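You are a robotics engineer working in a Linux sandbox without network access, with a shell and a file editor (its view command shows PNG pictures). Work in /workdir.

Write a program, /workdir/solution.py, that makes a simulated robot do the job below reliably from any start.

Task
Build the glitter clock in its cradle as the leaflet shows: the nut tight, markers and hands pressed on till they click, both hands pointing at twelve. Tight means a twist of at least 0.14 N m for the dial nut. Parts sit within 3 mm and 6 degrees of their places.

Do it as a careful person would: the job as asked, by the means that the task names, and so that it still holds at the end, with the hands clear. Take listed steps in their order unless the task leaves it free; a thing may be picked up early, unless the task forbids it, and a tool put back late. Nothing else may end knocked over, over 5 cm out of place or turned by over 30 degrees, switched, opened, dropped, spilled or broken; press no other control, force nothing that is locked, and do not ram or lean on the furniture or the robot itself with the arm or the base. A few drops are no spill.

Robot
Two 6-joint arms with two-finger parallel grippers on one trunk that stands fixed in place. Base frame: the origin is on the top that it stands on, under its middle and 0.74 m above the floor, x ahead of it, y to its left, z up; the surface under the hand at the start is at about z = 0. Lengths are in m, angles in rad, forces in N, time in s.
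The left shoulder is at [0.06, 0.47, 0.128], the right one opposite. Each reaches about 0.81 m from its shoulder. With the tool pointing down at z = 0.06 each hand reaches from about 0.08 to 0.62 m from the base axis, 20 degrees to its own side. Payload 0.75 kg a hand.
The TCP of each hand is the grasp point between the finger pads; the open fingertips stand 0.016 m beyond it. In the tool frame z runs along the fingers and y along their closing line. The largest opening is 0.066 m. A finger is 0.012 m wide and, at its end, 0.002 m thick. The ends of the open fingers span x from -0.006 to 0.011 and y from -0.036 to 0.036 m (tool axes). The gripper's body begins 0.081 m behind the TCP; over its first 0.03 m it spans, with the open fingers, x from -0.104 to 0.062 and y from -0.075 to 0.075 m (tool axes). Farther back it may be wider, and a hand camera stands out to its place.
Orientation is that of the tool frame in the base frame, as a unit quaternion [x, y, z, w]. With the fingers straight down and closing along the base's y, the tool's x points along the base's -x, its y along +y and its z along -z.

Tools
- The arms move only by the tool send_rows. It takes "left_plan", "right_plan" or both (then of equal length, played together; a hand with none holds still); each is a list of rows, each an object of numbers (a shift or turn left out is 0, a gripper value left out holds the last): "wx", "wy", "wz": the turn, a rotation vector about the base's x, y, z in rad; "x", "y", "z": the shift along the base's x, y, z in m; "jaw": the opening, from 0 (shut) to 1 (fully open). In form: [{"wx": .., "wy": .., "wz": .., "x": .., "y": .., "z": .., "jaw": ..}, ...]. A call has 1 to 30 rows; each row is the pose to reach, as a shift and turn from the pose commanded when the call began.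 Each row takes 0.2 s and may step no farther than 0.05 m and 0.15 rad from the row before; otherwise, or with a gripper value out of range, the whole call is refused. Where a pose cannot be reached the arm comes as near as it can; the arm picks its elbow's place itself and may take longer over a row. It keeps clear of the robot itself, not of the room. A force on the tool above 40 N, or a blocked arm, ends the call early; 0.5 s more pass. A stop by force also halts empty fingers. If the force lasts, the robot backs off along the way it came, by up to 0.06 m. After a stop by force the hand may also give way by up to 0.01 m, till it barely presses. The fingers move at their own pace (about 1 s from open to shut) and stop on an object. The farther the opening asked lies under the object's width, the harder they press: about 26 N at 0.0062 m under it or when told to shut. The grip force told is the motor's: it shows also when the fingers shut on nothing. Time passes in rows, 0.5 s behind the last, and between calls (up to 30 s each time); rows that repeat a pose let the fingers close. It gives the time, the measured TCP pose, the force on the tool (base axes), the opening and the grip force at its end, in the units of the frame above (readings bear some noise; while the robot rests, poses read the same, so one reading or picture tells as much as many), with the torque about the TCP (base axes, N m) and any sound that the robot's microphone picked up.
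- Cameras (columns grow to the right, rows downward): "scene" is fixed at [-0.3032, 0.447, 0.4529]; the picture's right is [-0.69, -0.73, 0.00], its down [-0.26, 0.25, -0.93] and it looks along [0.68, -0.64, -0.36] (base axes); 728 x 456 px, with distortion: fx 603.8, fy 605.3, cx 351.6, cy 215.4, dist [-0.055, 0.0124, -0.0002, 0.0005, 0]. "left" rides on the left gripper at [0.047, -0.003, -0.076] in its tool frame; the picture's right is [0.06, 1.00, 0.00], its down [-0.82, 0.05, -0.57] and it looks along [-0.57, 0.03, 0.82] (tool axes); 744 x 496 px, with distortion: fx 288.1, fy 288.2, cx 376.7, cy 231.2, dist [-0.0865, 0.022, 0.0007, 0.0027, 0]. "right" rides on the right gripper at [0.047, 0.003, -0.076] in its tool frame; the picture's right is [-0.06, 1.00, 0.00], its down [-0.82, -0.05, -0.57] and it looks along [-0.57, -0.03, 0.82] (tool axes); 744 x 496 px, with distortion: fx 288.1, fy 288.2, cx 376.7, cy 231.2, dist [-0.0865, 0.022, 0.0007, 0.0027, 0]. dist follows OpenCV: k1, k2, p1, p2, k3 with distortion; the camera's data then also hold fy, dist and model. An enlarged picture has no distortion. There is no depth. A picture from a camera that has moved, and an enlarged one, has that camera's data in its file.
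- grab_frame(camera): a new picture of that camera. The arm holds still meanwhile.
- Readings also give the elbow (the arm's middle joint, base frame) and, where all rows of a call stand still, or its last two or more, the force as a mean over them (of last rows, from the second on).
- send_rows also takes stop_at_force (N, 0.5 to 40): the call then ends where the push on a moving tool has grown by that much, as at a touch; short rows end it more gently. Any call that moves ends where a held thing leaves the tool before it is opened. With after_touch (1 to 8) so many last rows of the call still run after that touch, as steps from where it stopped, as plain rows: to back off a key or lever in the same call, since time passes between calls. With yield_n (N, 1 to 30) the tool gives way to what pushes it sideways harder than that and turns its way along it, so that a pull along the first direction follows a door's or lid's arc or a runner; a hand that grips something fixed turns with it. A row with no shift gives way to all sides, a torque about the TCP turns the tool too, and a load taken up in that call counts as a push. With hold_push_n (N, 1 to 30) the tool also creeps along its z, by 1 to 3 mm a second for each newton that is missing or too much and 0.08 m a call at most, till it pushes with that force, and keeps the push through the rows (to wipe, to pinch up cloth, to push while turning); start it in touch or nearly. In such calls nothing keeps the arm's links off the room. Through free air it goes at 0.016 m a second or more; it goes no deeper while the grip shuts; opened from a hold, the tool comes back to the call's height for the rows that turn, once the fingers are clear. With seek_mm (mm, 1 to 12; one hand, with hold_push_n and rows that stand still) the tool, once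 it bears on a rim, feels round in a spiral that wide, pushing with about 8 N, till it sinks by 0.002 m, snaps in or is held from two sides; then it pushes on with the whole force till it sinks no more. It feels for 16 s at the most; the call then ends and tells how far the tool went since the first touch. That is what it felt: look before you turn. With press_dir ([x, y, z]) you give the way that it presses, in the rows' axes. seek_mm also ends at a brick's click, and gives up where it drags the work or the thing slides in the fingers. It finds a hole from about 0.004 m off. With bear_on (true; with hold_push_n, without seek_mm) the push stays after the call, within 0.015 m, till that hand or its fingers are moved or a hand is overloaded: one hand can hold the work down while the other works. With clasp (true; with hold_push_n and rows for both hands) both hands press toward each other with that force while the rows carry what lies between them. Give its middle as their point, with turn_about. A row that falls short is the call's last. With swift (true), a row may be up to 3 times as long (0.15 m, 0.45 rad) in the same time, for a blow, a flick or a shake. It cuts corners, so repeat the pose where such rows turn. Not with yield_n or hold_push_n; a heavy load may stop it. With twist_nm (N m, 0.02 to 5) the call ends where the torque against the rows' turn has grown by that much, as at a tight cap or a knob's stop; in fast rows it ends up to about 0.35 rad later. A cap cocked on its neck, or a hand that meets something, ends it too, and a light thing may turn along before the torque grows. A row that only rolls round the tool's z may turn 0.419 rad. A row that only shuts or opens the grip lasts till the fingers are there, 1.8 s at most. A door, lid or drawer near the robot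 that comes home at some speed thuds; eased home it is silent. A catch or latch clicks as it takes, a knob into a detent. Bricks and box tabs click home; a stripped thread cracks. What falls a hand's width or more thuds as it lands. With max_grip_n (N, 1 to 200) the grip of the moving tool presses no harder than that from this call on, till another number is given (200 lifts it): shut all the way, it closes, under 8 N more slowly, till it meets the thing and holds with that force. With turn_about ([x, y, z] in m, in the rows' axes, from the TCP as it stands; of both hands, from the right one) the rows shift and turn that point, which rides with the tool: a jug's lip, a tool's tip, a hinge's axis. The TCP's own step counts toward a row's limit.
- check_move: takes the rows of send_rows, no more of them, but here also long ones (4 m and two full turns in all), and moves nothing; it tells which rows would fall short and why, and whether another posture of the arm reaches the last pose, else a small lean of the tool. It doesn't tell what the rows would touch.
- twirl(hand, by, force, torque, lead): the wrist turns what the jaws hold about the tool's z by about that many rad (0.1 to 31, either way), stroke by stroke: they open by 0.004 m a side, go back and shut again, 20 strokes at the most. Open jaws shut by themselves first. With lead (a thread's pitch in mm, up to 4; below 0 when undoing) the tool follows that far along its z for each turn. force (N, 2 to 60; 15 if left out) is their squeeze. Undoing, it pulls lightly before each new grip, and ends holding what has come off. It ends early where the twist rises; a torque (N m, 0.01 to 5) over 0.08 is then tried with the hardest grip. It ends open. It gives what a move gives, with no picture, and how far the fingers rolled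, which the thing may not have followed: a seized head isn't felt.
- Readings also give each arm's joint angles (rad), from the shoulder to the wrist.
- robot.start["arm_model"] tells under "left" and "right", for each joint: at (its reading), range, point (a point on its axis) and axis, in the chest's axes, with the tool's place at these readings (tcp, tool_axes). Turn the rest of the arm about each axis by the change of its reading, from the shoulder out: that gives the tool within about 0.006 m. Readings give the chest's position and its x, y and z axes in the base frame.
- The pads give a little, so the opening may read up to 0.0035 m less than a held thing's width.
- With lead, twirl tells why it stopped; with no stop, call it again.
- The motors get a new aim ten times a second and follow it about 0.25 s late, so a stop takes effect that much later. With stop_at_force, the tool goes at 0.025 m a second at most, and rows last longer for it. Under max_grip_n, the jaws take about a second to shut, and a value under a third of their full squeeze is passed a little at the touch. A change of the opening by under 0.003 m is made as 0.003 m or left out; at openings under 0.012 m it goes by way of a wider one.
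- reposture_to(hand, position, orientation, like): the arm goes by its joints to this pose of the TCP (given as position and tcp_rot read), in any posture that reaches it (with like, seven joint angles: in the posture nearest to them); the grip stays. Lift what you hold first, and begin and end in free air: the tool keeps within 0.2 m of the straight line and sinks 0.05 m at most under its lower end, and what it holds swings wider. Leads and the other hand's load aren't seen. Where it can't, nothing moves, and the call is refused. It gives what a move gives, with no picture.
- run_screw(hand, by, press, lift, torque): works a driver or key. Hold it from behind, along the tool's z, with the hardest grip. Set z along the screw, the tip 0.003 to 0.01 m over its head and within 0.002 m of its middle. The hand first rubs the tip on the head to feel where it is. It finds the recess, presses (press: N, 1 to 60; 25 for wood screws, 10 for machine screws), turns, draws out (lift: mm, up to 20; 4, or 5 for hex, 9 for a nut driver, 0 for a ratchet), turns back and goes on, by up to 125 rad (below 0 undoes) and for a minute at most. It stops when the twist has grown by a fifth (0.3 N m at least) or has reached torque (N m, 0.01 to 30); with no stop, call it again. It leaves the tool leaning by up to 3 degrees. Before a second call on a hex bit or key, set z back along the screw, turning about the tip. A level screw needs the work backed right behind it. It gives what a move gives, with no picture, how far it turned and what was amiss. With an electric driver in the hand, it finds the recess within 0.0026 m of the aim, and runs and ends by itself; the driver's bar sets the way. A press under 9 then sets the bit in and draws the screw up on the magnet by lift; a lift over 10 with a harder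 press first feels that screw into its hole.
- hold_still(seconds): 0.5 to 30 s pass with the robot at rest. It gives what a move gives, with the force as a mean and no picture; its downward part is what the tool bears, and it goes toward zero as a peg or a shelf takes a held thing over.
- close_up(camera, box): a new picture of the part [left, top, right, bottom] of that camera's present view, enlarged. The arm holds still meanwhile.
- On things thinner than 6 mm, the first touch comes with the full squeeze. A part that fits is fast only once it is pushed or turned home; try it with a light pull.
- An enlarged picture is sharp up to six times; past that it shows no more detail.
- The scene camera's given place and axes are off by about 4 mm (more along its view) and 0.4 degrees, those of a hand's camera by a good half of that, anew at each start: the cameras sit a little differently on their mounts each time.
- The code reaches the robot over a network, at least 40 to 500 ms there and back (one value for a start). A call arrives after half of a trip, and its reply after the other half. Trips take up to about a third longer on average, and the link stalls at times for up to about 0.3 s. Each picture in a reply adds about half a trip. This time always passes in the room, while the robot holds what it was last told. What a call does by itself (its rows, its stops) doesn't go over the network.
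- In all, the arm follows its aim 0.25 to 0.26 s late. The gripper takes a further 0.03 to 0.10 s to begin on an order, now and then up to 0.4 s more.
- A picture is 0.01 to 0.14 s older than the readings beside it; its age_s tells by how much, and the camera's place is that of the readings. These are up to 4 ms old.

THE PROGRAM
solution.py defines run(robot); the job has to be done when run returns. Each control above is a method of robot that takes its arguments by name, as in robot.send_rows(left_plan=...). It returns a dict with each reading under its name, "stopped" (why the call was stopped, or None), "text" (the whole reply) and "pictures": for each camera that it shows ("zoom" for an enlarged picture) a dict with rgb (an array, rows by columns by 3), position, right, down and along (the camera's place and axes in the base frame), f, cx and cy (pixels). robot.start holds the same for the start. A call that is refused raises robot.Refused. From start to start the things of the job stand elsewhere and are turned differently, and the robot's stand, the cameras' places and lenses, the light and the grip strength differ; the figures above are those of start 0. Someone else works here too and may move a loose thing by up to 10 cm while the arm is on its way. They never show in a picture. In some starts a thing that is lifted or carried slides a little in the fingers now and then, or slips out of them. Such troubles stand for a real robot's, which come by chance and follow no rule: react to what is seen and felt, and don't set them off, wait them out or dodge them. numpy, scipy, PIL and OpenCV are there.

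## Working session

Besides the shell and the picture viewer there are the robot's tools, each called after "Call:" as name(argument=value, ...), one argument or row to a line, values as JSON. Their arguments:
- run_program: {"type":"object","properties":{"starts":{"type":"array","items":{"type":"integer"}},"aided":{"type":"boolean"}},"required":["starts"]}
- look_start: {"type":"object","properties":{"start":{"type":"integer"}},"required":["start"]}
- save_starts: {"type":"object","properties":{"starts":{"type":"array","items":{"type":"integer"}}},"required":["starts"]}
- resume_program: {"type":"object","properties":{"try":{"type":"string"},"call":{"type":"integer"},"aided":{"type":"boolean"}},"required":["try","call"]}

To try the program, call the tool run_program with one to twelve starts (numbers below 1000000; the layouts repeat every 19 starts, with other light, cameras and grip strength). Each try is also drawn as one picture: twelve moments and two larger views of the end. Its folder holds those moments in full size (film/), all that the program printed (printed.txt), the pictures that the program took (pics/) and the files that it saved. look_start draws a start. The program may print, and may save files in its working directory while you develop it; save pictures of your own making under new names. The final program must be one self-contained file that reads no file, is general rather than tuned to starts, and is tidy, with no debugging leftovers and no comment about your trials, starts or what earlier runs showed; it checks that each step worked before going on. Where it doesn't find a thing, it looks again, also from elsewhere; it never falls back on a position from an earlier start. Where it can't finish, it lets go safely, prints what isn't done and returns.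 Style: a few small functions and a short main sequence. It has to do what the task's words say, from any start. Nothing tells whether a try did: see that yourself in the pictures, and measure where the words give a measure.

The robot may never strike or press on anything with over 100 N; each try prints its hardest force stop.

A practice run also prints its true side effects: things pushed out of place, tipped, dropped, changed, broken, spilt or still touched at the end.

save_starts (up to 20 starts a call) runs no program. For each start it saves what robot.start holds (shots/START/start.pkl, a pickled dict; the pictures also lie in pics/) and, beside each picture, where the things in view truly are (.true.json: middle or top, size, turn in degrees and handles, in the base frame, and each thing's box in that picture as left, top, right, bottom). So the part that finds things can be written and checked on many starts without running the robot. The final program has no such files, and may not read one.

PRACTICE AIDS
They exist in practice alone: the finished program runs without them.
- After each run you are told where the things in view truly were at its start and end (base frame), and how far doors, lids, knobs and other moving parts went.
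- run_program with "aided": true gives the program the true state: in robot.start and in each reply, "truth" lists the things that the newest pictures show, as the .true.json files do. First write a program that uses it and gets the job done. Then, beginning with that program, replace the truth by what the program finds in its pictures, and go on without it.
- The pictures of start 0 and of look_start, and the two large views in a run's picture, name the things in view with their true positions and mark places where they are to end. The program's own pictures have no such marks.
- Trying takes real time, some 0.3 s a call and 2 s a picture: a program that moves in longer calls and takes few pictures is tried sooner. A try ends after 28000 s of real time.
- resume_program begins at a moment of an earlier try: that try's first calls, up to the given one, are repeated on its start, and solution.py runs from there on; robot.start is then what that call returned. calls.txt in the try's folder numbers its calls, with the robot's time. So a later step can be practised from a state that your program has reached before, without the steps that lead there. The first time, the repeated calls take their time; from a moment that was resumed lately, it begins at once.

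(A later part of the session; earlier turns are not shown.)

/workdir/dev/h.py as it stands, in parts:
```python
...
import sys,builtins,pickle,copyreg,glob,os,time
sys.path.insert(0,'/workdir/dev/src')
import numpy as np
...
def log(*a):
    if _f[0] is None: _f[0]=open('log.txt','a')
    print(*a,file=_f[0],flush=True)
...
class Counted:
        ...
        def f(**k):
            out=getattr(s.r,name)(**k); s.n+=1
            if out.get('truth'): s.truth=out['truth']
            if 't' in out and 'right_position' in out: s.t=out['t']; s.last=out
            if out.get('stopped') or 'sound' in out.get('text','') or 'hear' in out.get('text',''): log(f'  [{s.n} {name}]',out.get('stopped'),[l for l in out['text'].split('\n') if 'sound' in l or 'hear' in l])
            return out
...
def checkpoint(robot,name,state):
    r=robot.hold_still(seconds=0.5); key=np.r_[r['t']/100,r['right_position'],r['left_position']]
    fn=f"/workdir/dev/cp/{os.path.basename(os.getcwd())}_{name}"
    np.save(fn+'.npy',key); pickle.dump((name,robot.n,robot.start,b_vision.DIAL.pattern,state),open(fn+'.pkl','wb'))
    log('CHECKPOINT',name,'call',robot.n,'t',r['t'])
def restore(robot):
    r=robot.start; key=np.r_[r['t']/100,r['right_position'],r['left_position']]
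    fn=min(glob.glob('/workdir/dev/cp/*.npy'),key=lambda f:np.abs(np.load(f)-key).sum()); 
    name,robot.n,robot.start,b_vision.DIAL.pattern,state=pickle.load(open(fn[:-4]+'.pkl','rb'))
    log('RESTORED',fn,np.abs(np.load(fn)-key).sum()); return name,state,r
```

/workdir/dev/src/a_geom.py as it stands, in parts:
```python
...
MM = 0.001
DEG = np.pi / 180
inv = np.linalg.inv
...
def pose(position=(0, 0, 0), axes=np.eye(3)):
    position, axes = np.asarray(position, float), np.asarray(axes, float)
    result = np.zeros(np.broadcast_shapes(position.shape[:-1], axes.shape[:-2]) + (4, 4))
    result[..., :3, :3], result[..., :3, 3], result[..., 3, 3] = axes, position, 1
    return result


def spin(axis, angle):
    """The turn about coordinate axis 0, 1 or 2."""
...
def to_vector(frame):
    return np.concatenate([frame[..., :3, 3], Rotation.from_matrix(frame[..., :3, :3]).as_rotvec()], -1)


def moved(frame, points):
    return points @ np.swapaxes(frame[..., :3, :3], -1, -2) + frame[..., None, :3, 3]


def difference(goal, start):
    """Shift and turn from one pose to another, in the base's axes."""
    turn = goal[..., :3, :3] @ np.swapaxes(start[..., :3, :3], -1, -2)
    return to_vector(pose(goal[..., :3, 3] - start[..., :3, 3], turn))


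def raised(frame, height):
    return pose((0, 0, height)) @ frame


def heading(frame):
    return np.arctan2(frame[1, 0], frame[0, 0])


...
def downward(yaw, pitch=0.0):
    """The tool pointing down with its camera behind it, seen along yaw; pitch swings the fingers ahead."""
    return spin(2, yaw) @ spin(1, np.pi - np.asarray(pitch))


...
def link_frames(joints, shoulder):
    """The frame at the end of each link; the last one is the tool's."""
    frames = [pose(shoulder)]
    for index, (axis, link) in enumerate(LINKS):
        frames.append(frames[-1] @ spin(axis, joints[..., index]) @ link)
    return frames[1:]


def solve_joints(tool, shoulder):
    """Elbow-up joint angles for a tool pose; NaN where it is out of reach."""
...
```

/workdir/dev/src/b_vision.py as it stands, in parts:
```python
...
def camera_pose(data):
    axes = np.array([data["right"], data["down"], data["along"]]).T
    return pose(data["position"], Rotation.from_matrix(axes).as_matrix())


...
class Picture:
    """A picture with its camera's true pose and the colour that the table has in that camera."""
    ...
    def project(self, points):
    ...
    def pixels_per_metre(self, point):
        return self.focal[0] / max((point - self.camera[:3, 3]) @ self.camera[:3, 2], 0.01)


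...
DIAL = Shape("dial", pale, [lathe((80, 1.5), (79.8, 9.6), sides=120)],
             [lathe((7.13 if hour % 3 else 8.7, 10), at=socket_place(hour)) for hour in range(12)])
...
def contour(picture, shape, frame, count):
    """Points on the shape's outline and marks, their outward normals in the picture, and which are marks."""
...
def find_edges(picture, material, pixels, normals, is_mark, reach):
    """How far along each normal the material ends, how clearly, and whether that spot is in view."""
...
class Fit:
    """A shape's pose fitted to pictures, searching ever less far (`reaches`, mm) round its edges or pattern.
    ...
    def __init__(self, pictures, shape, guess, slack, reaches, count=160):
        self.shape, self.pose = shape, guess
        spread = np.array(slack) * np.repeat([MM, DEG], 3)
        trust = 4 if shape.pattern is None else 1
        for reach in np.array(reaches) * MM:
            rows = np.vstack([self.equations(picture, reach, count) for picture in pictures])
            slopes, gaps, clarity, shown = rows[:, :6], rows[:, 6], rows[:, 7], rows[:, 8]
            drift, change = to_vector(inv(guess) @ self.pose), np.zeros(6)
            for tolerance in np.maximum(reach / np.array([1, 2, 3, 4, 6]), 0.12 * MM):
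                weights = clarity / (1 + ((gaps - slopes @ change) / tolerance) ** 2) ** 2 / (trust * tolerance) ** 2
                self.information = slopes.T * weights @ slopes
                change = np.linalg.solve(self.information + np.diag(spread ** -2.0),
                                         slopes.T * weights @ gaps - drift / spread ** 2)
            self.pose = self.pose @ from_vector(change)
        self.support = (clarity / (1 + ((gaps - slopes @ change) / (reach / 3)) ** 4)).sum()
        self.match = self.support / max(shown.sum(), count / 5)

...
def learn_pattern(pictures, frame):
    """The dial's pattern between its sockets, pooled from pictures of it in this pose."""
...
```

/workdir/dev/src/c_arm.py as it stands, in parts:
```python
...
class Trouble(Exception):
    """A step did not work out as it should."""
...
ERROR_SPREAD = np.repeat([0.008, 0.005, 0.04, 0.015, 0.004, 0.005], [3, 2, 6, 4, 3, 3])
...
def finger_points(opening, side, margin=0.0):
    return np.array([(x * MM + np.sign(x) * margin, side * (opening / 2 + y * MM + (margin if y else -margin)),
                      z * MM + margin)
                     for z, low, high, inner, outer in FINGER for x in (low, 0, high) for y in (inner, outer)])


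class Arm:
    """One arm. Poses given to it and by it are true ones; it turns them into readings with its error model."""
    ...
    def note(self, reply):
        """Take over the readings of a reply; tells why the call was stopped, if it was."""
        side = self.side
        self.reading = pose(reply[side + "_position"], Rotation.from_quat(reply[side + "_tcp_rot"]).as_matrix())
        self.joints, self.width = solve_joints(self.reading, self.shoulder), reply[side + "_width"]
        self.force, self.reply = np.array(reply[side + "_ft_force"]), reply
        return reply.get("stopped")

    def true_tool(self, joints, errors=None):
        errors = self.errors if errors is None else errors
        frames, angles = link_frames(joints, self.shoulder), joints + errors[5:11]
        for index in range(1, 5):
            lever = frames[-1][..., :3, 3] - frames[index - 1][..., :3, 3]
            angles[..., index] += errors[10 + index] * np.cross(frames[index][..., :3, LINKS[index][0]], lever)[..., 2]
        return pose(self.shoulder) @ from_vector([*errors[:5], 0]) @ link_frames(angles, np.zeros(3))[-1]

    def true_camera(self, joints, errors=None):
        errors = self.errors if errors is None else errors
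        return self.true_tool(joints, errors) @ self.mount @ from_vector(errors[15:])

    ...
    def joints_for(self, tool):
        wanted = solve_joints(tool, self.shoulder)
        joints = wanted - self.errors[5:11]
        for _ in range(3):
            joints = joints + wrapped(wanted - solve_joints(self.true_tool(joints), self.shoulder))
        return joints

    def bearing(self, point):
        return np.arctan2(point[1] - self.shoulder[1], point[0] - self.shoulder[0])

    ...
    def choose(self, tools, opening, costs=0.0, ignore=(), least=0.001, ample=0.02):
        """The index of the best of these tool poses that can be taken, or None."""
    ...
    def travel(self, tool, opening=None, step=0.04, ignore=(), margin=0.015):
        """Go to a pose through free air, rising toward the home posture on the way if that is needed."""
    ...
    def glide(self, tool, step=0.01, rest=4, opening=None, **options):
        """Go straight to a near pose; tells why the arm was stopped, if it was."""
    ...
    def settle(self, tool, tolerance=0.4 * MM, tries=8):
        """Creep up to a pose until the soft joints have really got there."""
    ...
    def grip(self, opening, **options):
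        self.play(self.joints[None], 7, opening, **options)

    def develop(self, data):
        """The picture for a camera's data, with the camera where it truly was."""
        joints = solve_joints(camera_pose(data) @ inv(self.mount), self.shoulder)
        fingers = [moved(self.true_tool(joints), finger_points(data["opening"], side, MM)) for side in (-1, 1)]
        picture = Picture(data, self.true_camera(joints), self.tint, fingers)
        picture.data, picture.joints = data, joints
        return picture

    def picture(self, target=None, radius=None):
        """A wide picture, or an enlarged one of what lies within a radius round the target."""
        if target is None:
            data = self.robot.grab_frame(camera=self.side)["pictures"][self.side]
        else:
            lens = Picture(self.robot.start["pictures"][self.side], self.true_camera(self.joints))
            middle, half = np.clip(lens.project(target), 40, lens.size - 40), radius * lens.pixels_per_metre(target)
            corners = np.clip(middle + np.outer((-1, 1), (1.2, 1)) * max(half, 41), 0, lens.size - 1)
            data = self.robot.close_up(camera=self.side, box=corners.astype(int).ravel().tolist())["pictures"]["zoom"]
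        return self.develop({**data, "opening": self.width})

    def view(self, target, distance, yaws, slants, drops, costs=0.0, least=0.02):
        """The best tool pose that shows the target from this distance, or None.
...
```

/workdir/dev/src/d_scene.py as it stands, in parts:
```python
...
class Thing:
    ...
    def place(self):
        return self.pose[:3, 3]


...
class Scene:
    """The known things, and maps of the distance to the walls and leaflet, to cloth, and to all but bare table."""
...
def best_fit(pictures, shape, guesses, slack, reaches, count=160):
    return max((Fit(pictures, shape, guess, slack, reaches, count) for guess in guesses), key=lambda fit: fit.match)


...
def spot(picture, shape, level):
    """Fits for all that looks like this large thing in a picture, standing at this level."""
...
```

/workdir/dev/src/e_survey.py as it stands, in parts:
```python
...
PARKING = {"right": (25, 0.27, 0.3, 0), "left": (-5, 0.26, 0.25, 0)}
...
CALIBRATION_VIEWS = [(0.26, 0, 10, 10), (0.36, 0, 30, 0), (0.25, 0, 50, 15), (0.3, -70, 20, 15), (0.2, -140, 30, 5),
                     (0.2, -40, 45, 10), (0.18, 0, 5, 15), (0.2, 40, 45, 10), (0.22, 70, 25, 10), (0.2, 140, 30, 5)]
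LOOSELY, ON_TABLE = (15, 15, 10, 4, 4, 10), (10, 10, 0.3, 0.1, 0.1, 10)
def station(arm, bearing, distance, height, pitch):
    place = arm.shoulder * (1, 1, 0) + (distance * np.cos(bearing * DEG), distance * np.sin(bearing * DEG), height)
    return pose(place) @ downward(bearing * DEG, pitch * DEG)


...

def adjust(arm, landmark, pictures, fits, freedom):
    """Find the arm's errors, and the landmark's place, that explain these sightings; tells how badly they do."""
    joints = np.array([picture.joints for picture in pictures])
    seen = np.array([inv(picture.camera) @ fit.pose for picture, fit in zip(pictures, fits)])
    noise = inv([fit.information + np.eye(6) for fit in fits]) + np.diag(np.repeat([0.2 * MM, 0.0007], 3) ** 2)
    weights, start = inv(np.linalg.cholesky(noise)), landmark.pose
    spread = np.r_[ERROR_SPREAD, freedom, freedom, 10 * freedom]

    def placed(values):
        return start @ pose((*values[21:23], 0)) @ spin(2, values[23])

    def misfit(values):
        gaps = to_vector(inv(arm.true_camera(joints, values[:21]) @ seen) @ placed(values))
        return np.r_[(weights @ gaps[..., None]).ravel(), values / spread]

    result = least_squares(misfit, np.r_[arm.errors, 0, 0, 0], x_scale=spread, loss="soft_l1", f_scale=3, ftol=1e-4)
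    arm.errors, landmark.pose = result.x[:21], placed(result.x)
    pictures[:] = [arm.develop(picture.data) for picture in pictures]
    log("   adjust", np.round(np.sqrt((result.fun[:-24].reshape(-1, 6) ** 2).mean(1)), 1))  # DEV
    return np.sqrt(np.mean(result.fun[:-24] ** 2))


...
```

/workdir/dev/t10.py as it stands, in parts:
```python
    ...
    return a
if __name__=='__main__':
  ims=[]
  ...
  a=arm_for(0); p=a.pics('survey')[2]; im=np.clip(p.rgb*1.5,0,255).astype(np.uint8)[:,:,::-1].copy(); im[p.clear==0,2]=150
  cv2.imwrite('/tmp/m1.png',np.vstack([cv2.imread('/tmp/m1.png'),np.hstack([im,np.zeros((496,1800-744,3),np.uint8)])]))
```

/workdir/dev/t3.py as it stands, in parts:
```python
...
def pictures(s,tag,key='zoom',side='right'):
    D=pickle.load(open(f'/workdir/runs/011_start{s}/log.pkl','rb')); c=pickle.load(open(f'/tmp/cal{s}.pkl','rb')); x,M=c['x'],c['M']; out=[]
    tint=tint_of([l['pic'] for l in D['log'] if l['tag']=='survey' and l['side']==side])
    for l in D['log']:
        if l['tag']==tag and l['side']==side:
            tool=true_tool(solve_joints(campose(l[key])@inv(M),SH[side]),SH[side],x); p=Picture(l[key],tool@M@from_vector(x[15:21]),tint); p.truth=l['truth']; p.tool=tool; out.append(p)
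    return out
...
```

```bash
cd /workdir/dev; df -h /workdir | tail -1; du -sh ../runs/012_start0; python3 - <<'E'
p='src/e_survey.py'; s=open(p).read()
a=s.index('def adjust('); 
s=s[:a]+'''def adjust(arm, landmark, fits, freedom):
    """Find the arm's errors, and the landmark's place, that explain these fits; tells how badly they do."""
    joints = np.array([fit.pictures[0].joints for fit in fits])
    seen = np.array([inv(fit.pictures[0].camera) @ fit.pose for fit in fits])
    noise = inv([fit.information + np.eye(6) for fit in fits]) + np.diag(np.repeat([0.2 * MM, 0.0007], 3) ** 2)
    weights, start = inv(np.linalg.cholesky(noise)), landmark.pose
    spread = np.r_[ERROR_SPREAD, freedom, freedom, 10 * freedom]

    def placed(values):
        return start @ pose((*values[21:23], 0)) @ spin(2, values[23])

    def misfit(values):
        gaps = to_vector(inv(arm.true_camera(joints, values[:21]) @ seen) @ placed(values))
        return np.r_[(weights @ gaps[..., None]).ravel(), values / spread]

    result = least_squares(misfit, np.r_[arm.errors, 0, 0, 0], x_scale=spread, loss="soft_l1", f_scale=3, ftol=1e-4)
    arm.errors, landmark.pose = result.x[:21], placed(result.x)
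    log("   adjust", np.round(np.sqrt((result.fun[:-24].reshape(-1, 6) ** 2).mean(1)), 1))  # DEV
    return np.sqrt(np.mean(result.fun[:-24] ** 2))


def calibrate(arm, landmark, freedom):
    """Learn what the arm's readings miss by looking at one thing from many sides."""
    shape, fits = landmark.shape, []
    turns, shares = np.meshgrid(np.arange(-45, 46, 15), (1, 0.75, 0.5))
    for distance, yaw, slant, drop in CALIBRATION_VIEWS:
        top = landmark.place + (0, 0, shape.height)
        tool = arm.view(top, distance, (yaw + turns) * DEG, slant * shares * DEG, drop * DEG,
                        (turns / 30) ** 2 + 3 * (1 - shares), least=0.03)
        if tool is None:
            continue
        arm.travel(tool, margin=0.03)
        picture = arm.picture(top, shape.radius + 0.025)
        guesses = [fit.pose for fit in spot(picture, shape, landmark.place[2])
                   if abs(heading(inv(landmark.pose) @ fit.pose)) < 0.25]
        fit = best_fit([picture], shape, [landmark.pose] + guesses, LOOSELY, (12, 6, 3, 1.5, 1), 320)
        log("  view", np.round(to_vector(inv(landmark.pose) @ fit.pose) * 1e3, 1), round(fit.match, 2))  # DEV
        if fit.match > 0.3:
            fits.append(fit)
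            misfit = adjust(arm, landmark, fits, freedom)
    if len(fits) < 5 or misfit > 2:
        raise Trouble(f"the {arm.side} arm's views of the {shape.name} do not agree")
    return [fit.pictures[0] for fit in fits]


def learn_dial(arm, dial, pictures):
    """Learn the dial's glitter pattern, and with it refine the arm's errors."""
    for count in (1, len(pictures)):
        pictures, DIAL.pattern = [arm.develop(picture.data) for picture in pictures], None
        dial.pose = Fit(pictures, DIAL, dial.pose, (2, 2, 0.01, 0.01, 0.01, 2), (2, 1, 0.7), 320).pose
        DIAL.pattern = learn_pattern(pictures[:count], dial.pose)
        adjust(arm, dial, [Fit([picture], DIAL, dial.pose, LOOSELY, (3, 1)) for picture in pictures], 0.01)
'''
open(p,'w').write(s)
p='src/b_vision.py'; s=open(p).read()
s=s.replace("self.shape, self.pose = shape, guess","self.pictures, self.shape, self.pose = pictures, shape, guess")
open(p,'w').write(s)
p='src/c_arm.py'; s=open(p).read()
s=s.replace('''        return self.develop({**data, "opening": self.width})
''','''        log_picture(self, data)  # DEV
        return self.develop({**data, "opening": self.width})
''')
open(p,'w').write(s)
E
cat >> h.py <<'E'
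_k=[0]
def log_picture(arm,data):
    _k[0]+=1; log(f'  pic {_k[0]} call {arm.robot.n} t {arm.robot.t}')
    with open('meta.pkl','ab') as f: pickle.dump(dict(k=_k[0],side=arm.side,opening=arm.width,errors=arm.errors,tint=arm.tint,mount=arm.mount,data={k:v for k,v in data.items() if k!='rgb'},truth=arm.robot.truth,things=[(t.shape.name,t.pose) for t in arm.scene.things],pattern=b_vision.DIAL.pattern if _k[0]%50==1 else None),f)
builtins.log_picture=log_picture
E
cat > o.py <<'E'
"""offline: pictures of a run"""
import sys; sys.path.insert(0,'/workdir/dev')
from h import *
import json,importlib,cv2
builtins.log=print
_top=sorted(f for f in os.listdir('/workdir/dev/src') if f.endswith('.py'))[-1][:-3]
globals().update({k:v for k,v in vars(importlib.import_module(_top)).items() if not k.startswith('__')})
class Run:
    def __init__(s,name):
        s.dir=glob.glob(f'/workdir/runs/{name}*')[0]; s.meta={}; f=open(s.dir+'/meta.pkl','rb')
        while True:
            try: m=pickle.load(f); s.meta[m['k']]=m
            except EOFError: break
        s.files=[(p[:-5]+'.png',json.load(open(p))) for p in sorted(glob.glob(s.dir+'/pics/*.json')) if '.true' not in p]
        for m in s.meta.values():
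            if m['pattern'] is not None: DIAL.pattern=m['pattern']
    def file(s,k):
        m=s.meta[k]; c=[f for f,j in s.files if abs(j['f']-m['data']['f'])<.06 and np.abs(np.subtract(j['position'],m['data']['position'])).max()<1e-4 and abs(j['cx']-m['data']['cx'])<.06]
        n=sum(1 for i in s.meta if i<k and s.meta[i]['data']['f']==m['data']['f'] and s.meta[i]['data']['cx']==m['data']['cx'] and np.abs(np.subtract(s.meta[i]['data']['position'],m['data']['position'])).max()<1e-4)
        return c[min(n,len(c)-1)]
    def arm(s,k):
        m=s.meta[k]; a=Arm.__new__(Arm); a.side=m['side']; a.shoulder=np.array([.06,.47 if a.side=='left' else -.47,.128]); a.errors,a.tint,a.mount,a.width=m['errors'],m['tint'],m['mount'],m['opening']; a.scene=Scene(); a.load=np.zeros((0,3))
        a.joints=solve_joints(camera_pose(m['data'])@inv(a.mount),a.shoulder); return a
    def pic(s,k,cal=None):
        m=s.meta[k]; a=s.arm(cal or k); p=a.develop({**m['data'],'rgb':cv2.imread(s.file(k))[:,:,::-1],'opening':m['opening']}); p.tool=a.true_tool(p.joints); p.truth=m['truth']; p.things=m['things']; return p
def show(p,size=None,gain=170):
    im=np.clip(p.data['rgb']*(gain/p.white[1]),0,255).astype(np.uint8)[:,:,::-1].copy()
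    return im if size is None else cv2.resize(im,size,interpolation=cv2.INTER_AREA)
def dots(im,p,pts,col=(0,255,0),r=20):
    for a in p.project(np.reshape(pts,(-1,3))): cv2.circle(im,tuple(int(v) for v in np.clip(a,-1e4,1e4)*16),r,col,-1,cv2.LINE_AA,4)
    return im
def draw(p,shape,T,reach=1,count=120,size=None,im=None):
    im=show(p) if im is None else im
    pts,n,mk=contour(p,shape,T,count); uv=p.project(moved(T,pts)); sh,cl,shown=find_edges(p,shape.material,uv,n,mk,reach*MM*p.pixels_per_metre(T[:3,3]))
    for a,b,c,d in zip(uv,n,sh,cl):
        cv2.circle(im,tuple(int(v) for v in a*16),24,(0,255,0) if d>.3 else (0,0,255),-1,cv2.LINE_AA,4)
        if d>.3: cv2.line(im,tuple(int(v) for v in a*16),tuple(int(v) for v in (a+b*c)*16),(255,255,0),1,cv2.LINE_AA,4)
    return im if size is None else cv2.resize(im,size,interpolation=cv2.INTER_AREA)
def mont(ims,cols,size=None,name='/tmp/m1.png'):
    if size: ims=[cv2.resize(i,size,interpolation=cv2.INTER_AREA) for i in ims]
    ims=list(ims)+[ims[0]*0]*(-len(ims)%cols); cv2.imwrite(name,np.vstack([np.hstack(ims[i:i+cols]) for i in range(0,len(ims),cols)]))
if __name__=='__main__':
    r=Run(sys.argv[1]); cols=int(sys.argv[2]); w=int(sys.argv[3]); ims=[]
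    for k in map(int,sys.argv[4:]):
        im=show(r.pic(k)); sc=min(w/im.shape[1],w*.75/im.shape[0]); im=cv2.resize(im,None,fx=sc,fy=sc,interpolation=cv2.INTER_AREA); c=np.zeros((int(w*.75)+1,w+1,3),np.uint8); c[:im.shape[0],:im.shape[1]]=im; cv2.putText(c,str(k),(4,18),0,.6,(0,0,255),2); ims.append(c)
    mont(ims,cols)
E
```

```text
/dev/vda        252G  2.9G   79G   4% /
14M	../runs/012_start0
```

Call:
run_program(
  starts=[0,3],
  aided=true,
)

```text
start 0: the program ran to its end; ended at 96 s after 48 calls; force stops 0; side effects: none; picture: runs/013_start0/film.png
truly, at the start (base frame, m): clock cradle middle [0.404, -0.241, 0.021], turned -178.0 degrees; clock movement middle [0.113, -0.256, 0.024], turned -76.0 degrees; glitter clock dial middle [0.408, -0.453, 0.05], turned -84.0 degrees; dial nut middle [0.437, -0.04, 0.005], turned -122.0 degrees; small hour marker middle [0.192, 0.111, 0.007], turned 105.0 degrees; small hour marker middle [0.308, 0.034, 0.012], turned -90.0 degrees; large hour marker middle [0.308, 0.079, 0.012], turned -90.0 degrees; small hour marker middle [0.353, 0.034, 0.012], turned -90.0 degrees; small hour marker middle [0.263, -0.011, 0.012], turned -90.0 degrees; large hour marker middle [0.308, -0.056, 0.012], turned -90.0 degrees; small hour marker middle [0.236, -0.134, 0.007], turned 20.0 degrees; small hour marker middle [0.308, -0.011, 0.012], turned -90.0 degrees; large hour marker middle [0.317, -0.142, 0.008], turned 90.0 degrees; small hour marker middle [0.482, 0.025, 0.007], turned -17.0 degrees; small hour marker middle [0.278, -0.198, 0.007], turned -131.0 degrees; large hour marker middle [0.113, -0.051, 0.008], turned 40.0 degrees
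truly, at the end (base frame, m): clock cradle middle [0.404, -0.241, 0.021], turned -178.0 degrees; clock movement middle [0.113, -0.256, 0.024], turned -76.0 degrees; glitter clock dial middle [0.408, -0.453, 0.05], turned -84.0 degrees; dial nut middle [0.437, -0.04, 0.005], turned -122.0 degrees; small hour marker middle [0.192, 0.111, 0.007], turned 105.0 degrees; small hour marker middle [0.308, 0.034, 0.012], turned -90.0 degrees; large hour marker middle [0.308, 0.079, 0.012], turned -90.0 degrees; small hour marker middle [0.353, 0.034, 0.012], turned -90.0 degrees; small hour marker middle [0.263, -0.011, 0.012], turned -90.0 degrees; large hour marker middle [0.308, -0.056, 0.012], turned -90.0 degrees; small hour marker middle [0.236, -0.134, 0.007], turned 20.0 degrees; small hour marker middle [0.308, -0.011, 0.012], turned -90.0 degrees; large hour marker middle [0.317, -0.142, 0.008], turned 90.0 degrees; small hour marker middle [0.482, 0.025, 0.007], turned -17.0 degrees; small hour marker middle [0.278, -0.198, 0.007], turned -131.0 degrees; large hour marker middle [0.113, -0.051, 0.008], turned 40.0 degrees

start 3: the program ran to its end; ended at 86 s after 49 calls; force stops 0; side effects: none; picture: runs/013_start3/film.png
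truly, at the start (base frame, m): clock cradle middle [0.318, -0.244, 0.021], turned -90.0 degrees; clock movement middle [0.063, -0.315, 0.024], turned -67.0 degrees; glitter clock dial middle [0.263, -0.446, 0.05], turned -98.0 degrees; dial nut middle [0.447, -0.2, 0.005], turned -179.0 degrees; small hour marker middle [0.181, 0.022, 0.007], turned 83.0 degrees; small hour marker middle [0.257, -0.01, 0.012], turned -91.0 degrees; large hour marker middle [0.258, 0.035, 0.012], turned -91.0 degrees; small hour marker middle [0.341, -0.019, 0.007], turned 115.0 degrees; small hour marker middle [0.212, -0.054, 0.012], turned -91.0 degrees; large hour marker middle [0.168, -0.192, 0.008], turned 9.0 degrees; small hour marker middle [0.153, -0.231, 0.007], turned 65.0 degrees; small hour marker middle [0.257, -0.055, 0.012], turned -91.0 degrees; large hour marker middle [0.302, -0.055, 0.012], turned -91.0 degrees; small hour marker middle [0.303, 0.035, 0.012], turned -91.0 degrees; small hour marker middle [0.343, -0.148, 0.007], turned -113.0 degrees; large hour marker middle [0.212, -0.009, 0.012], turned -91.0 degrees
truly, at the end (base frame, m): clock cradle middle [0.318, -0.244, 0.021], turned -90.0 degrees; clock movement middle [0.063, -0.315, 0.024], turned -67.0 degrees; glitter clock dial middle [0.263, -0.446, 0.05], turned -98.0 degrees; dial nut middle [0.447, -0.2, 0.005], turned -179.0 degrees; small hour marker middle [0.181, 0.022, 0.007], turned 83.0 degrees; small hour marker middle [0.257, -0.01, 0.012], turned -91.0 degrees; large hour marker middle [0.258, 0.035, 0.012], turned -91.0 degrees; small hour marker middle [0.341, -0.019, 0.007], turned 115.0 degrees; small hour marker middle [0.212, -0.054, 0.012], turned -91.0 degrees; large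 hour marker middle [0.168, -0.192, 0.008], turned 9.0 degrees; small hour marker middle [0.153, -0.231, 0.007], turned 65.0 degrees; small hour marker middle [0.257, -0.055, 0.012], turned -91.0 degrees; large hour marker middle [0.302, -0.055, 0.012], turned -91.0 degrees; small hour marker middle [0.303, 0.035, 0.012], turned -91.0 degrees; small hour marker middle [0.343, -0.148, 0.007], turned -113.0 degrees; large hour marker middle [0.212, -0.009, 0.012], turned -91.0 degrees
```

```bash
cd /workdir/runs; grep -v '  pic' 013_start0/log.txt;  grep -v '  pic' 013_start3/log.txt
```

```text
dial [ 0.4107 -0.4549  0.0459 -0.0254  0.0085 -1.5116] 0.6999870210598775
  view [  5.4  -0.7   2.8 -16.5 -38.6   9.9] 0.74
   adjust [0.1]
  view [ -2.1  -0.    0.8 -16.   16.5   6.5] 0.6
   adjust [0.8 0.6]
  view [-0.3 -2.1 -0.1 14.9  6.6 -3. ] 0.74
   adjust [0.4 1.8 0.8]
  view [ 3.7 -0.5 -0.5  6.5  8.1  4. ] 0.63
   adjust [0.7 1.8 0.8 0.6]
  view [-0.7  0.9 -0.2 -2.8 -0.  -2.3] 0.69
   adjust [0.6 1.9 0.7 0.8 0.3]
  view [-0.1  0.8 -0.5  5.9 -3.8 -0.5] 0.71
   adjust [0.6 2.1 0.5 0.8 0.4 0.7]
  view [  0.5   0.1   0.8  -7.  -11.3  -2.5] 0.67
   adjust [0.4 2.  0.7 0.9 0.5 0.8 1.2]
  view [-0.  -0.2  0.3 -0.2  1.3 -0.1] 0.66
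   adjust [0.4 2.  0.6 0.9 0.5 0.9 1.3 0.4]
  view [ 0.1  0.   0.7 -0.2 -6.5 -2.6] 0.75
   adjust [0.4 2.1 0.6 0.9 0.5 0.9 1.2 0.3 0.8]
  view [ 0.3 -0.3  0.8  0.1 -4.5 -0.9] 0.71
   adjust [0.4 2.  0.7 1.  0.7 0.9 1.2 0.3 0.8 0.9]
   adjust [0.5 0.4 0.4 0.4 0.5 0.6 0.9 0.2 0.6 0.5]
   adjust [0.5 0.3 0.4 0.2 0.3 0.5 0.9 0.2 0.6 0.4]
[  0.0102   0.0029  -1.7322   0.0974   0.0012   0.0601   6.5872 -15.9818   6.9961  -4.0338 -50.2148   0.6245  -0.372    0.5171  -0.1118  -2.0319  -2.6495   2.5891
   1.0422  -0.8487  -1.306 ] [ 0.4135 -0.4527  0.045   0.      0.     -1.4594]
cradle [ 0.4084 -0.2405 -0.     -0.0048  0.001  -3.0987] 0.9392570361874316
movement [ 0.1143 -0.2569  0.0012  0.0048  0.0011 -1.3273] 0.8518195412488911
tray [ 0.3135  0.0123 -0.0019 -0.0015 -0.0011 -3.1383] 0.9957847601474654
cradle [ 0.4093 -0.2401  0.    ] -177.67940429003568 0.807044774590554
movement [ 0.1134 -0.2566  0.    ] -75.95812603566836 0.72197262982403
cpu 8.910750836
CHECKPOINT cal call 48 t 96.2
dial [ 0.2676 -0.4531  0.0459 -0.0241 -0.0356 -1.7343] 0.7080362339847515
  view [  1.9   2.5   3.   24.9 -46.9   8.3] 0.74
   adjust [0.1]
  view [ -1.8  -1.    3.6 -10.2   5.9   9.6] 0.6
   adjust [0.5 0.4]
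  view [-1.  -0.4 -1.  11.2  1.1 -1.5] 0.66
   adjust [0.8 0.8 0.9]
  view [ 4.2 -3.4 -0.2  4.  10.5  3.3] 0.68
   adjust [1.  0.8 1.  0.6]
  view [-0.9  0.9 -0.4 -1.1  3.4 -2.4] 0.65
   adjust [0.9 1.  0.9 0.8 0.2]
  view [-0.  -0.  -0.6  8.8  0.4  1. ] 0.64
   adjust [1.  1.1 0.8 0.8 0.3 0.7]
  view [ 0.3  0.3 -0.3 -7.  -4.2 -2.1] 0.61
   adjust [0.9 1.1 1.  0.7 0.3 0.8 0.6]
  view [ 0.7 -0.4  0.3  0.1  5.9  0.6] 0.68
   adjust [0.9 1.2 1.1 0.7 0.3 0.9 0.6 0.4]
  view [ 0.3 -0.4  0.2 -0.7 -8.5 -1. ] 0.7
   adjust [0.9 1.2 1.1 0.8 0.5 1.  0.5 0.5 0.8]
  view [ 0.1  0.2  0.4  1.8 -1.2 -3.5] 0.7
   adjust [0.8 1.2 1.1 0.9 0.5 1.1 0.5 0.5 0.8 0.6]
   adjust [0.7 0.3 0.6 0.4 0.4 0.7 0.5 0.5 0.8 0.5]
   adjust [0.6 0.4 0.7 0.4 0.4 0.6 0.4 0.5 0.9 0.4]
[ -0.0064  -0.0934  -0.2388   2.9156   0.2187  -0.607   -2.3093   3.4891  20.809   21.8332 -32.211    2.2369   6.2474   5.6444  -7.1633  -0.6727  -3.0376   4.1192
  -0.7301   1.0351   0.1949] [ 0.2577 -0.4437  0.045   0.      0.     -1.7019]
cradle [ 0.3119 -0.2423  0.0021 -0.0004  0.0061  0.0064] 0.9714226210413138
movement [ 0.0532 -0.3165  0.0023 -0.0001 -0.0145 -1.1676] 0.8351833636063718
tray [ 0.2491 -0.0297 -0.0004  0.0055 -0.0088  3.1369] 0.9905079446790795
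cradle [ 0.3117 -0.2416  0.    ] -89.60685344555463 0.5850550012099356
movement [ 0.0524 -0.3163  0.    ] -67.10695490139405 0.890061560642449
cpu 8.822864701
CHECKPOINT cal call 49 t 85.6
```

```bash
cd /workdir; cat > solution.py <<'E'
import sys; sys.path.insert(0,'/workdir/dev')
from h import *
from e_survey import *
def run(robot):
    robot=Counted(robot); name,st,r=restore(robot); globals().update(st); L.note(r); R.note(r)
    sc=robot.start['pictures']['scene']; cam=np.array(sc['position']); P=np.array([.2,.16,.17]); d=(P-cam)/norm(P-cam); h=np.cross(d,[0,0,1]); h/=norm(h); dn=np.cross(d,h); out=[]
    for X,Y in((np.cross(h,dn),h),(h,np.cross(dn,h)),(-h,np.cross(dn,-h))):
        for sg in(1,-1):
            T=pose(P,np.c_[sg*X,sg*Y,dn]); q=solve_joints(T,L.shoulder)
            if (q>JOINT_LOW).all() and (q<JOINT_HIGH).all(): break
        else: continue
        L.travel(T,.02); L.grip(.02); p=Picture(sc,camera_pose(sc))
        for c,hw in((-.02,.07),(-.09,.15)):
            m=p.project(moved(L.reading,np.array([[0,0,c]]))[0]); hw=hw*p.pixels_per_metre(P)
            out.append((L.reading,L.width,robot.close_up(camera='scene',box=[int(v) for v in np.r_[m-hw,m+hw]])['pictures']['zoom']))
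    pickle.dump(out,open('side.pkl','wb'))
    L.travel(station(L,*PARKING['left']),.066)
    # dial pinch
    tools=np.array([dial.pose@spin(2,k*np.pi/2)@pose((0,.07615,.005+.016))@downward(j*np.pi) for k in range(4) for j in range(2)])
    i=R.choose(raised(tools,.02),.0175); T=tools[i]; log('grasp',i,R.joints_for(T))
    R.travel(raised(T,.05),.0175); R.settle(raised(T,.012)); 
    p=R.picture(); f=Fit([p],DIAL,dial.pose,LOOSELY,(4,1)); log('dial seen',to_vector(inv(dial.pose)@f.pose)*1e3,f.match,R.width)
    p=R.picture(R.tool[:3,3]+[0,0,-.016],.035); f2=Fit([p],DIAL,dial.pose,LOOSELY,(4,1)); log('dial seen',to_vector(inv(dial.pose)@f2.pose)*1e3,f2.match)
    T=f.pose@inv(dial.pose)@T
    R.settle(raised(T,.008)); log(R.glide(T,step=.003,rest=10),difference(T,R.tool)*1e3,R.force); R.picture(R.tool[:3,3]+[0,0,-.016],.035)
    R.settle(T,tries=3); log(R.force)
    R.grip(0); log('shut',R.width,R.reply['right_grip_force'],R.force,R.reply['right_torque']); 
    p=R.picture(); f=Fit([p],DIAL,dial.pose,LOOSELY,(4,1)); held=inv(R.tool)@f.pose; log('held',to_vector(held)*1e3,f.match)
    checkpoint(robot,'pinched',st)
    for hgt in(.005,.012,.025,.05,.05):
        R.glide(raised(T,hgt),step=.003,rest=10); p=R.picture(); f=Fit([p],DIAL,R.tool@held,(10,10,10,10,10,10),(8,4,2,1)); held=inv(R.tool)@f.pose
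        log(hgt,R.tool[2,3],R.width,R.force,R.reply['right_torque'],'dial',to_vector(inv(dial.pose)@f.pose)*1e3,f.match)
E
```

```text
(no output)
```

Call:
resume_program(
  try="013_start0",
  call=48,
  aided=true,
)

```text
start 0: the program ran to its end; ended at 219 s after 49 calls; force stops 0; side effects: ck dial is still touched; picture: runs/014_start0/film.png
truly, at the start (base frame, m): clock cradle middle [0.404, -0.241, 0.021], turned -178.0 degrees; clock movement middle [0.113, -0.256, 0.024], turned -76.0 degrees; glitter clock dial middle [0.408, -0.453, 0.05], turned -84.0 degrees; dial nut middle [0.437, -0.04, 0.005], turned -122.0 degrees; small hour marker middle [0.192, 0.111, 0.007], turned 105.0 degrees; small hour marker middle [0.308, 0.034, 0.012], turned -90.0 degrees; large hour marker middle [0.308, 0.079, 0.012], turned -90.0 degrees; small hour marker middle [0.353, 0.034, 0.012], turned -90.0 degrees; small hour marker middle [0.263, -0.011, 0.012], turned -90.0 degrees; large hour marker middle [0.308, -0.056, 0.012], turned -90.0 degrees; small hour marker middle [0.236, -0.134, 0.007], turned 20.0 degrees; small hour marker middle [0.308, -0.011, 0.012], turned -90.0 degrees; large hour marker middle [0.317, -0.142, 0.008], turned 90.0 degrees; small hour marker middle [0.482, 0.025, 0.007], turned -17.0 degrees; small hour marker middle [0.278, -0.198, 0.007], turned -131.0 degrees; large hour marker middle [0.113, -0.051, 0.008], turned 40.0 degrees
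truly, at the end (base frame, m): clock cradle middle [0.404, -0.241, 0.021], turned -178.0 degrees; clock movement middle [0.113, -0.256, 0.024], turned -76.0 degrees; glitter clock dial middle [0.411, -0.45, 0.096], turned -85.0 degrees; dial nut middle [0.437, -0.04, 0.005], turned -122.0 degrees; small hour marker middle [0.192, 0.111, 0.007], turned 105.0 degrees; small hour marker middle [0.308, 0.034, 0.012], turned -90.0 degrees; large hour marker middle [0.308, 0.079, 0.012], turned -90.0 degrees; small hour marker middle [0.353, 0.034, 0.012], turned -90.0 degrees; small hour marker middle [0.263, -0.011, 0.012], turned -90.0 degrees; large hour marker middle [0.308, -0.056, 0.012], turned -90.0 degrees; small hour marker middle [0.236, -0.134, 0.007], turned 20.0 degrees; small hour marker middle [0.308, -0.011, 0.012], turned -90.0 degrees; large hour marker middle [0.317, -0.142, 0.008], turned 90.0 degrees; small hour marker middle [0.482, 0.025, 0.007], turned -17.0 degrees; small hour marker middle [0.278, -0.198, 0.007], turned -131.0 degrees; large hour marker middle [0.113, -0.051, 0.008], turned 40.0 degrees
```

```bash
cd /workdir/runs; cat $(ls -d 0* | tail -1)/log.txt
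```

```text
RESTORED /workdir/dev/cp/013_start0_cal.npy 0.00029999999999996696
grasp 0 [ 0.0599  0.3348  0.0985 -0.0071  1.1511  1.5696]
   settle [  4.9  -2.  -35.8  27.4 -28.3 -11.9]
   settle [-4.9  0.  -5.1 -0.4 14.8 10. ]
   settle [-0.1  0.2  0.4 -4.2  2.   1.6]
  pic 1 call 69 t 149.0
dial seen [ 0.3685 -0.2847 -0.3952 -0.1703 -2.7601 -0.0525] 0.7262208264120602 0.0171
  pic 2 call 70 t 149.0
dial seen [  0.844   -0.0526  -0.6027   9.9102 -19.1976   2.1978] 0.5430338195373119
   settle [-0.4 -0.1 -4.1 -6.9  1.8  1.5]
   settle [ 0.2  0.9 -0.5 -2.6  0.5  0.1]
   settle [ 0.8  0.4  0.7 -2.5 -2.3  0.2]
   settle [ 0.4  0.2  1.3  1.7 -3.6  1.6]
   settle [ 0.4  0.   1.4  3.2 -5.   1.6]
   settle [ 0.3 -0.6  1.5  0.4 -5.  -5.5]
   settle [ 0.1 -0.4  1.8  0.3 -2.2 -1.2]
   settle [ 0.2 -0.2  1.9  0.3 -2.2  1.6]
None [-1.9965  0.067  -6.633  -1.4211  7.6411  1.649 ] [1.6 0.2 2.8]
  pic 3 call 80 t 180.7
   settle [-2.   0.1 -6.6 -1.4  7.6  1.6]
   settle [-3.1  0.4 -2.5 -0.3 20.4  1.8]
   settle [ 0.5  0.2 -0.3  3.1  0.7 -2.5]
[-0.1  0.2  4.4]
shut 0.0078 26.0 [-1.8 -0.9  4.4] [0.02, -0.05, -0.01]
  pic 4 call 85 t 193.9
held [    3.7867   -76.1543    21.0668    31.4273 -3139.6959    -7.3494] 0.6662813323966991
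CHECKPOINT pinched call 86 t 195.7
  pic 5 call 88 t 198.9
0.005 0.06604546779686901 0.0078 [-3.6  0.   0.8] [-0.06, -0.26, 0.01] dial [ -3.5215  -2.3571  -0.0111  -4.035   -4.2912 -18.0395] 0.6786875543454534
  pic 6 call 90 t 203.2
0.012 0.06911896354444011 0.0078 [-3.  -1.1 -4.6] [0.06, -0.28, -0.03] dial [ -4.8639  -4.2605   0.7325  24.8948   0.0442 -23.5599] 0.7105274941766736
  pic 7 call 92 t 208.3
0.025 0.08198610033827772 0.0078 [ 0.  -0.2 -7. ] [0.08, -0.3, -0.04] dial [ -4.3348   0.266   12.6856  41.9984  -0.874  -22.5995] 0.7183616819284276
  pic 8 call 95 t 215.0
0.05 0.1161108278350594 0.0078 [ 1.  -0.3 -6.6] [0.07, -0.3, 0.01] dial [ -3.6239   2.4651  44.7316  67.122   -4.4211 -21.2498] 0.7177540004775326
  pic 9 call 97 t 218.7
0.05 0.11793582649760509 0.0078 [ 6.1  1.6 -3.8] [0.04, -0.14, -0.05] dial [ -3.1426   2.9093  45.9866  72.2117  -4.946  -15.2227] 0.7192436310408482
```

```bash
cd /workdir; cat > solution.py <<'E'
import sys; sys.path.insert(0,'/workdir/dev')
from h import *
from e_survey import *
def run(robot):
    robot=Counted(robot); name,st,r=restore(robot); globals().update(st); L.note(r); R.note(r); rng=np.random.default_rng(1); out=[]
    t0=time.time()
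    R.travel(pose((.33,-.2,.14))@downward(.7)); r=robot.hold_still(seconds=20); R.note(r); print(r['text'])
    cmd=R.joints.copy(); q0=cmd.copy(); out.append((cmd.copy(),0,0,r))
    def go(q,n,rest):
        nonlocal cmd
        P=link_frames(np.vstack([np.linspace(cmd,q,n+1)]+[q]*rest),R.shoulder)[-1]
        r=robot.send_rows(right_plan=[dict(zip(ROW_KEYS,v)) for v in difference(P[1:],P[0]).tolist()]); cmd=q.copy(); out.append((cmd.copy(),n,rest,r))
    sg=np.array([1,1,-1,1,1,1.])
    for amp in(.05,-.0,.012,.03,.02):
        go(q0+amp*sg,2,0)
        for rest in(0,0,0,2,4,9,19): go(cmd,1,rest)
    for i in range(14): go(cmd-.004*sg,1,3)
    for i in range(80):
        s=rng.choice([.003,.008,.02],6); go(cmd+np.clip(rng.normal(size=6),-2,2)*s+(q0-cmd)*.15,2,int(rng.choice([0,2,5,10])))
    for P in((.25,-.4,.2),(.42,-.1,.12),(.2,-.15,.12),(.45,-.3,.15),(.33,-.2,.14)):
        q=solve_joints(pose(P)@downward(R.bearing(P)),R.shoulder); go(q,16,2)
        for rest in(2,9,25,25): go(cmd,1,rest)
    pickle.dump([(a,b,c,{k:v for k,v in r.items() if k!='truth'}) for a,b,c,r in out],open('id.pkl','wb')); log('real',time.time()-t0,robot.t)
E
cat > /tmp/a.py <<'E'
import sys; sys.path.insert(0,'/workdir/dev')
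from o import *
out=pickle.load(open('/workdir/runs/014_start0/side.pkl','rb')); ims=[]
for T,w,d in out:
    p=Picture(d,camera_pose(d)); im=np.clip(d['rgb'][:,:,::-1].astype(float)**.6*11,0,255).astype(np.uint8)
    dots(im,p,moved(T,np.vstack([finger_points(w,1),finger_points(w,-1)])),r=24); dots(im,p,moved(T,BODY),(0,0,255),r=40); ims.append(im); print(im.shape,w,p.pixels_per_metre(T[:3,3]))
mont(ims[::2]+ims[1::2],len(ims)//2,(600,600))
E
python3 /tmp/a.py
```

```text
(453, 728, 3) 0.0196 3224.119704952951
(453, 728, 3) 0.0196 1494.104253514782
(453, 728, 3) 0.0196 3235.598873371889
(453, 728, 3) 0.0196 1488.2481586276704
(453, 728, 3) 0.0196 3219.045151289844
(453, 728, 3) 0.0196 1491.7526310855374
```

Call:
resume_program(
  try="013_start0",
  call=48,
)

```text
start 0: the program ran to its end; ended at 480 s after 161 calls; force stops 0; side effects: none; picture: runs/015_start0/film.png
truly, at the start (base frame, m): clock cradle middle [0.404, -0.241, 0.021], turned -178.0 degrees; clock movement middle [0.113, -0.256, 0.024], turned -76.0 degrees; glitter clock dial middle [0.408, -0.453, 0.05], turned -84.0 degrees; dial nut middle [0.437, -0.04, 0.005], turned -122.0 degrees; small hour marker middle [0.192, 0.111, 0.007], turned 105.0 degrees; small hour marker middle [0.308, 0.034, 0.012], turned -90.0 degrees; large hour marker middle [0.308, 0.079, 0.012], turned -90.0 degrees; small hour marker middle [0.353, 0.034, 0.012], turned -90.0 degrees; small hour marker middle [0.263, -0.011, 0.012], turned -90.0 degrees; large hour marker middle [0.308, -0.056, 0.012], turned -90.0 degrees; small hour marker middle [0.236, -0.134, 0.007], turned 20.0 degrees; small hour marker middle [0.308, -0.011, 0.012], turned -90.0 degrees; large hour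 marker middle [0.317, -0.142, 0.008], turned 90.0 degrees; small hour marker middle [0.482, 0.025, 0.007], turned -17.0 degrees; small hour marker middle [0.278, -0.198, 0.007], turned -131.0 degrees; large hour marker middle [0.113, -0.051, 0.008], turned 40.0 degrees
truly, at the end (base frame, m): clock cradle middle [0.404, -0.241, 0.021], turned -178.0 degrees; clock movement middle [0.113, -0.256, 0.024], turned -76.0 degrees; glitter clock dial middle [0.408, -0.453, 0.05], turned -84.0 degrees; dial nut middle [0.437, -0.04, 0.005], turned -122.0 degrees; small hour marker middle [0.192, 0.111, 0.007], turned 105.0 degrees; small hour marker middle [0.308, 0.034, 0.012], turned -90.0 degrees; large hour marker middle [0.308, 0.079, 0.012], turned -90.0 degrees; small hour marker middle [0.353, 0.034, 0.012], turned -90.0 degrees; small hour marker middle [0.263, -0.011, 0.012], turned -90.0 degrees; large hour marker middle [0.308, -0.056, 0.012], turned -90.0 degrees; small hour marker middle [0.236, -0.134, 0.007], turned 20.0 degrees; small hour marker middle [0.308, -0.011, 0.012], turned -90.0 degrees; large hour marker middle [0.317, -0.142, 0.008], turned 90.0 degrees; small hour marker middle [0.482, 0.025, 0.007], turned -17.0 degrees; small hour marker middle [0.278, -0.198, 0.007], turned -131.0 degrees; large hour marker middle [0.113, -0.051, 0.008], turned 40.0 degrees
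t: 120.3
left_position: [0.3183, 0.4486, 0.2571]
left_tcp_rot: [0.042, 0.999, -0.01, -0.001]
left_ft_force: [0.2, 0.1, 0.6]
left_mean force: [0.36, -0.06, 0.08]
left_torque: [0.02, -0.04, 0.01]
left_width: 0.0661
left_grip_force: 0.0
left_joint angles: [0.066, -0.325, 0.0, 1.81, 0.021, 1.66, -0.016]
left_elbow: [0.0209, 0.473, 0.431]
right_position: [0.3268, -0.2055, 0.1395]
right_tcp_rot: [-0.322, 0.947, -0.01, 0.003]
right_ft_force: [-1.2, -1.5, 0.2]
right_mean force: [-3.03, -2.91, -0.19]
right_torque: [-0.04, 0.11, 0.01]
right_width: 0.0661
right_grip_force: 0.1
right_joint angles: [0.792, 0.096, 0.0, 1.751, -0.023, 1.3, 0.141]
right_elbow: [0.122, -0.4069, 0.4207]
chest position: [0.0001, -0.0, 0.1279]
chest axes: [[1.0, 0.0, 0.0], [0.0, 1.0, 0.0], [0.0, 0.0, 1.0]]
```

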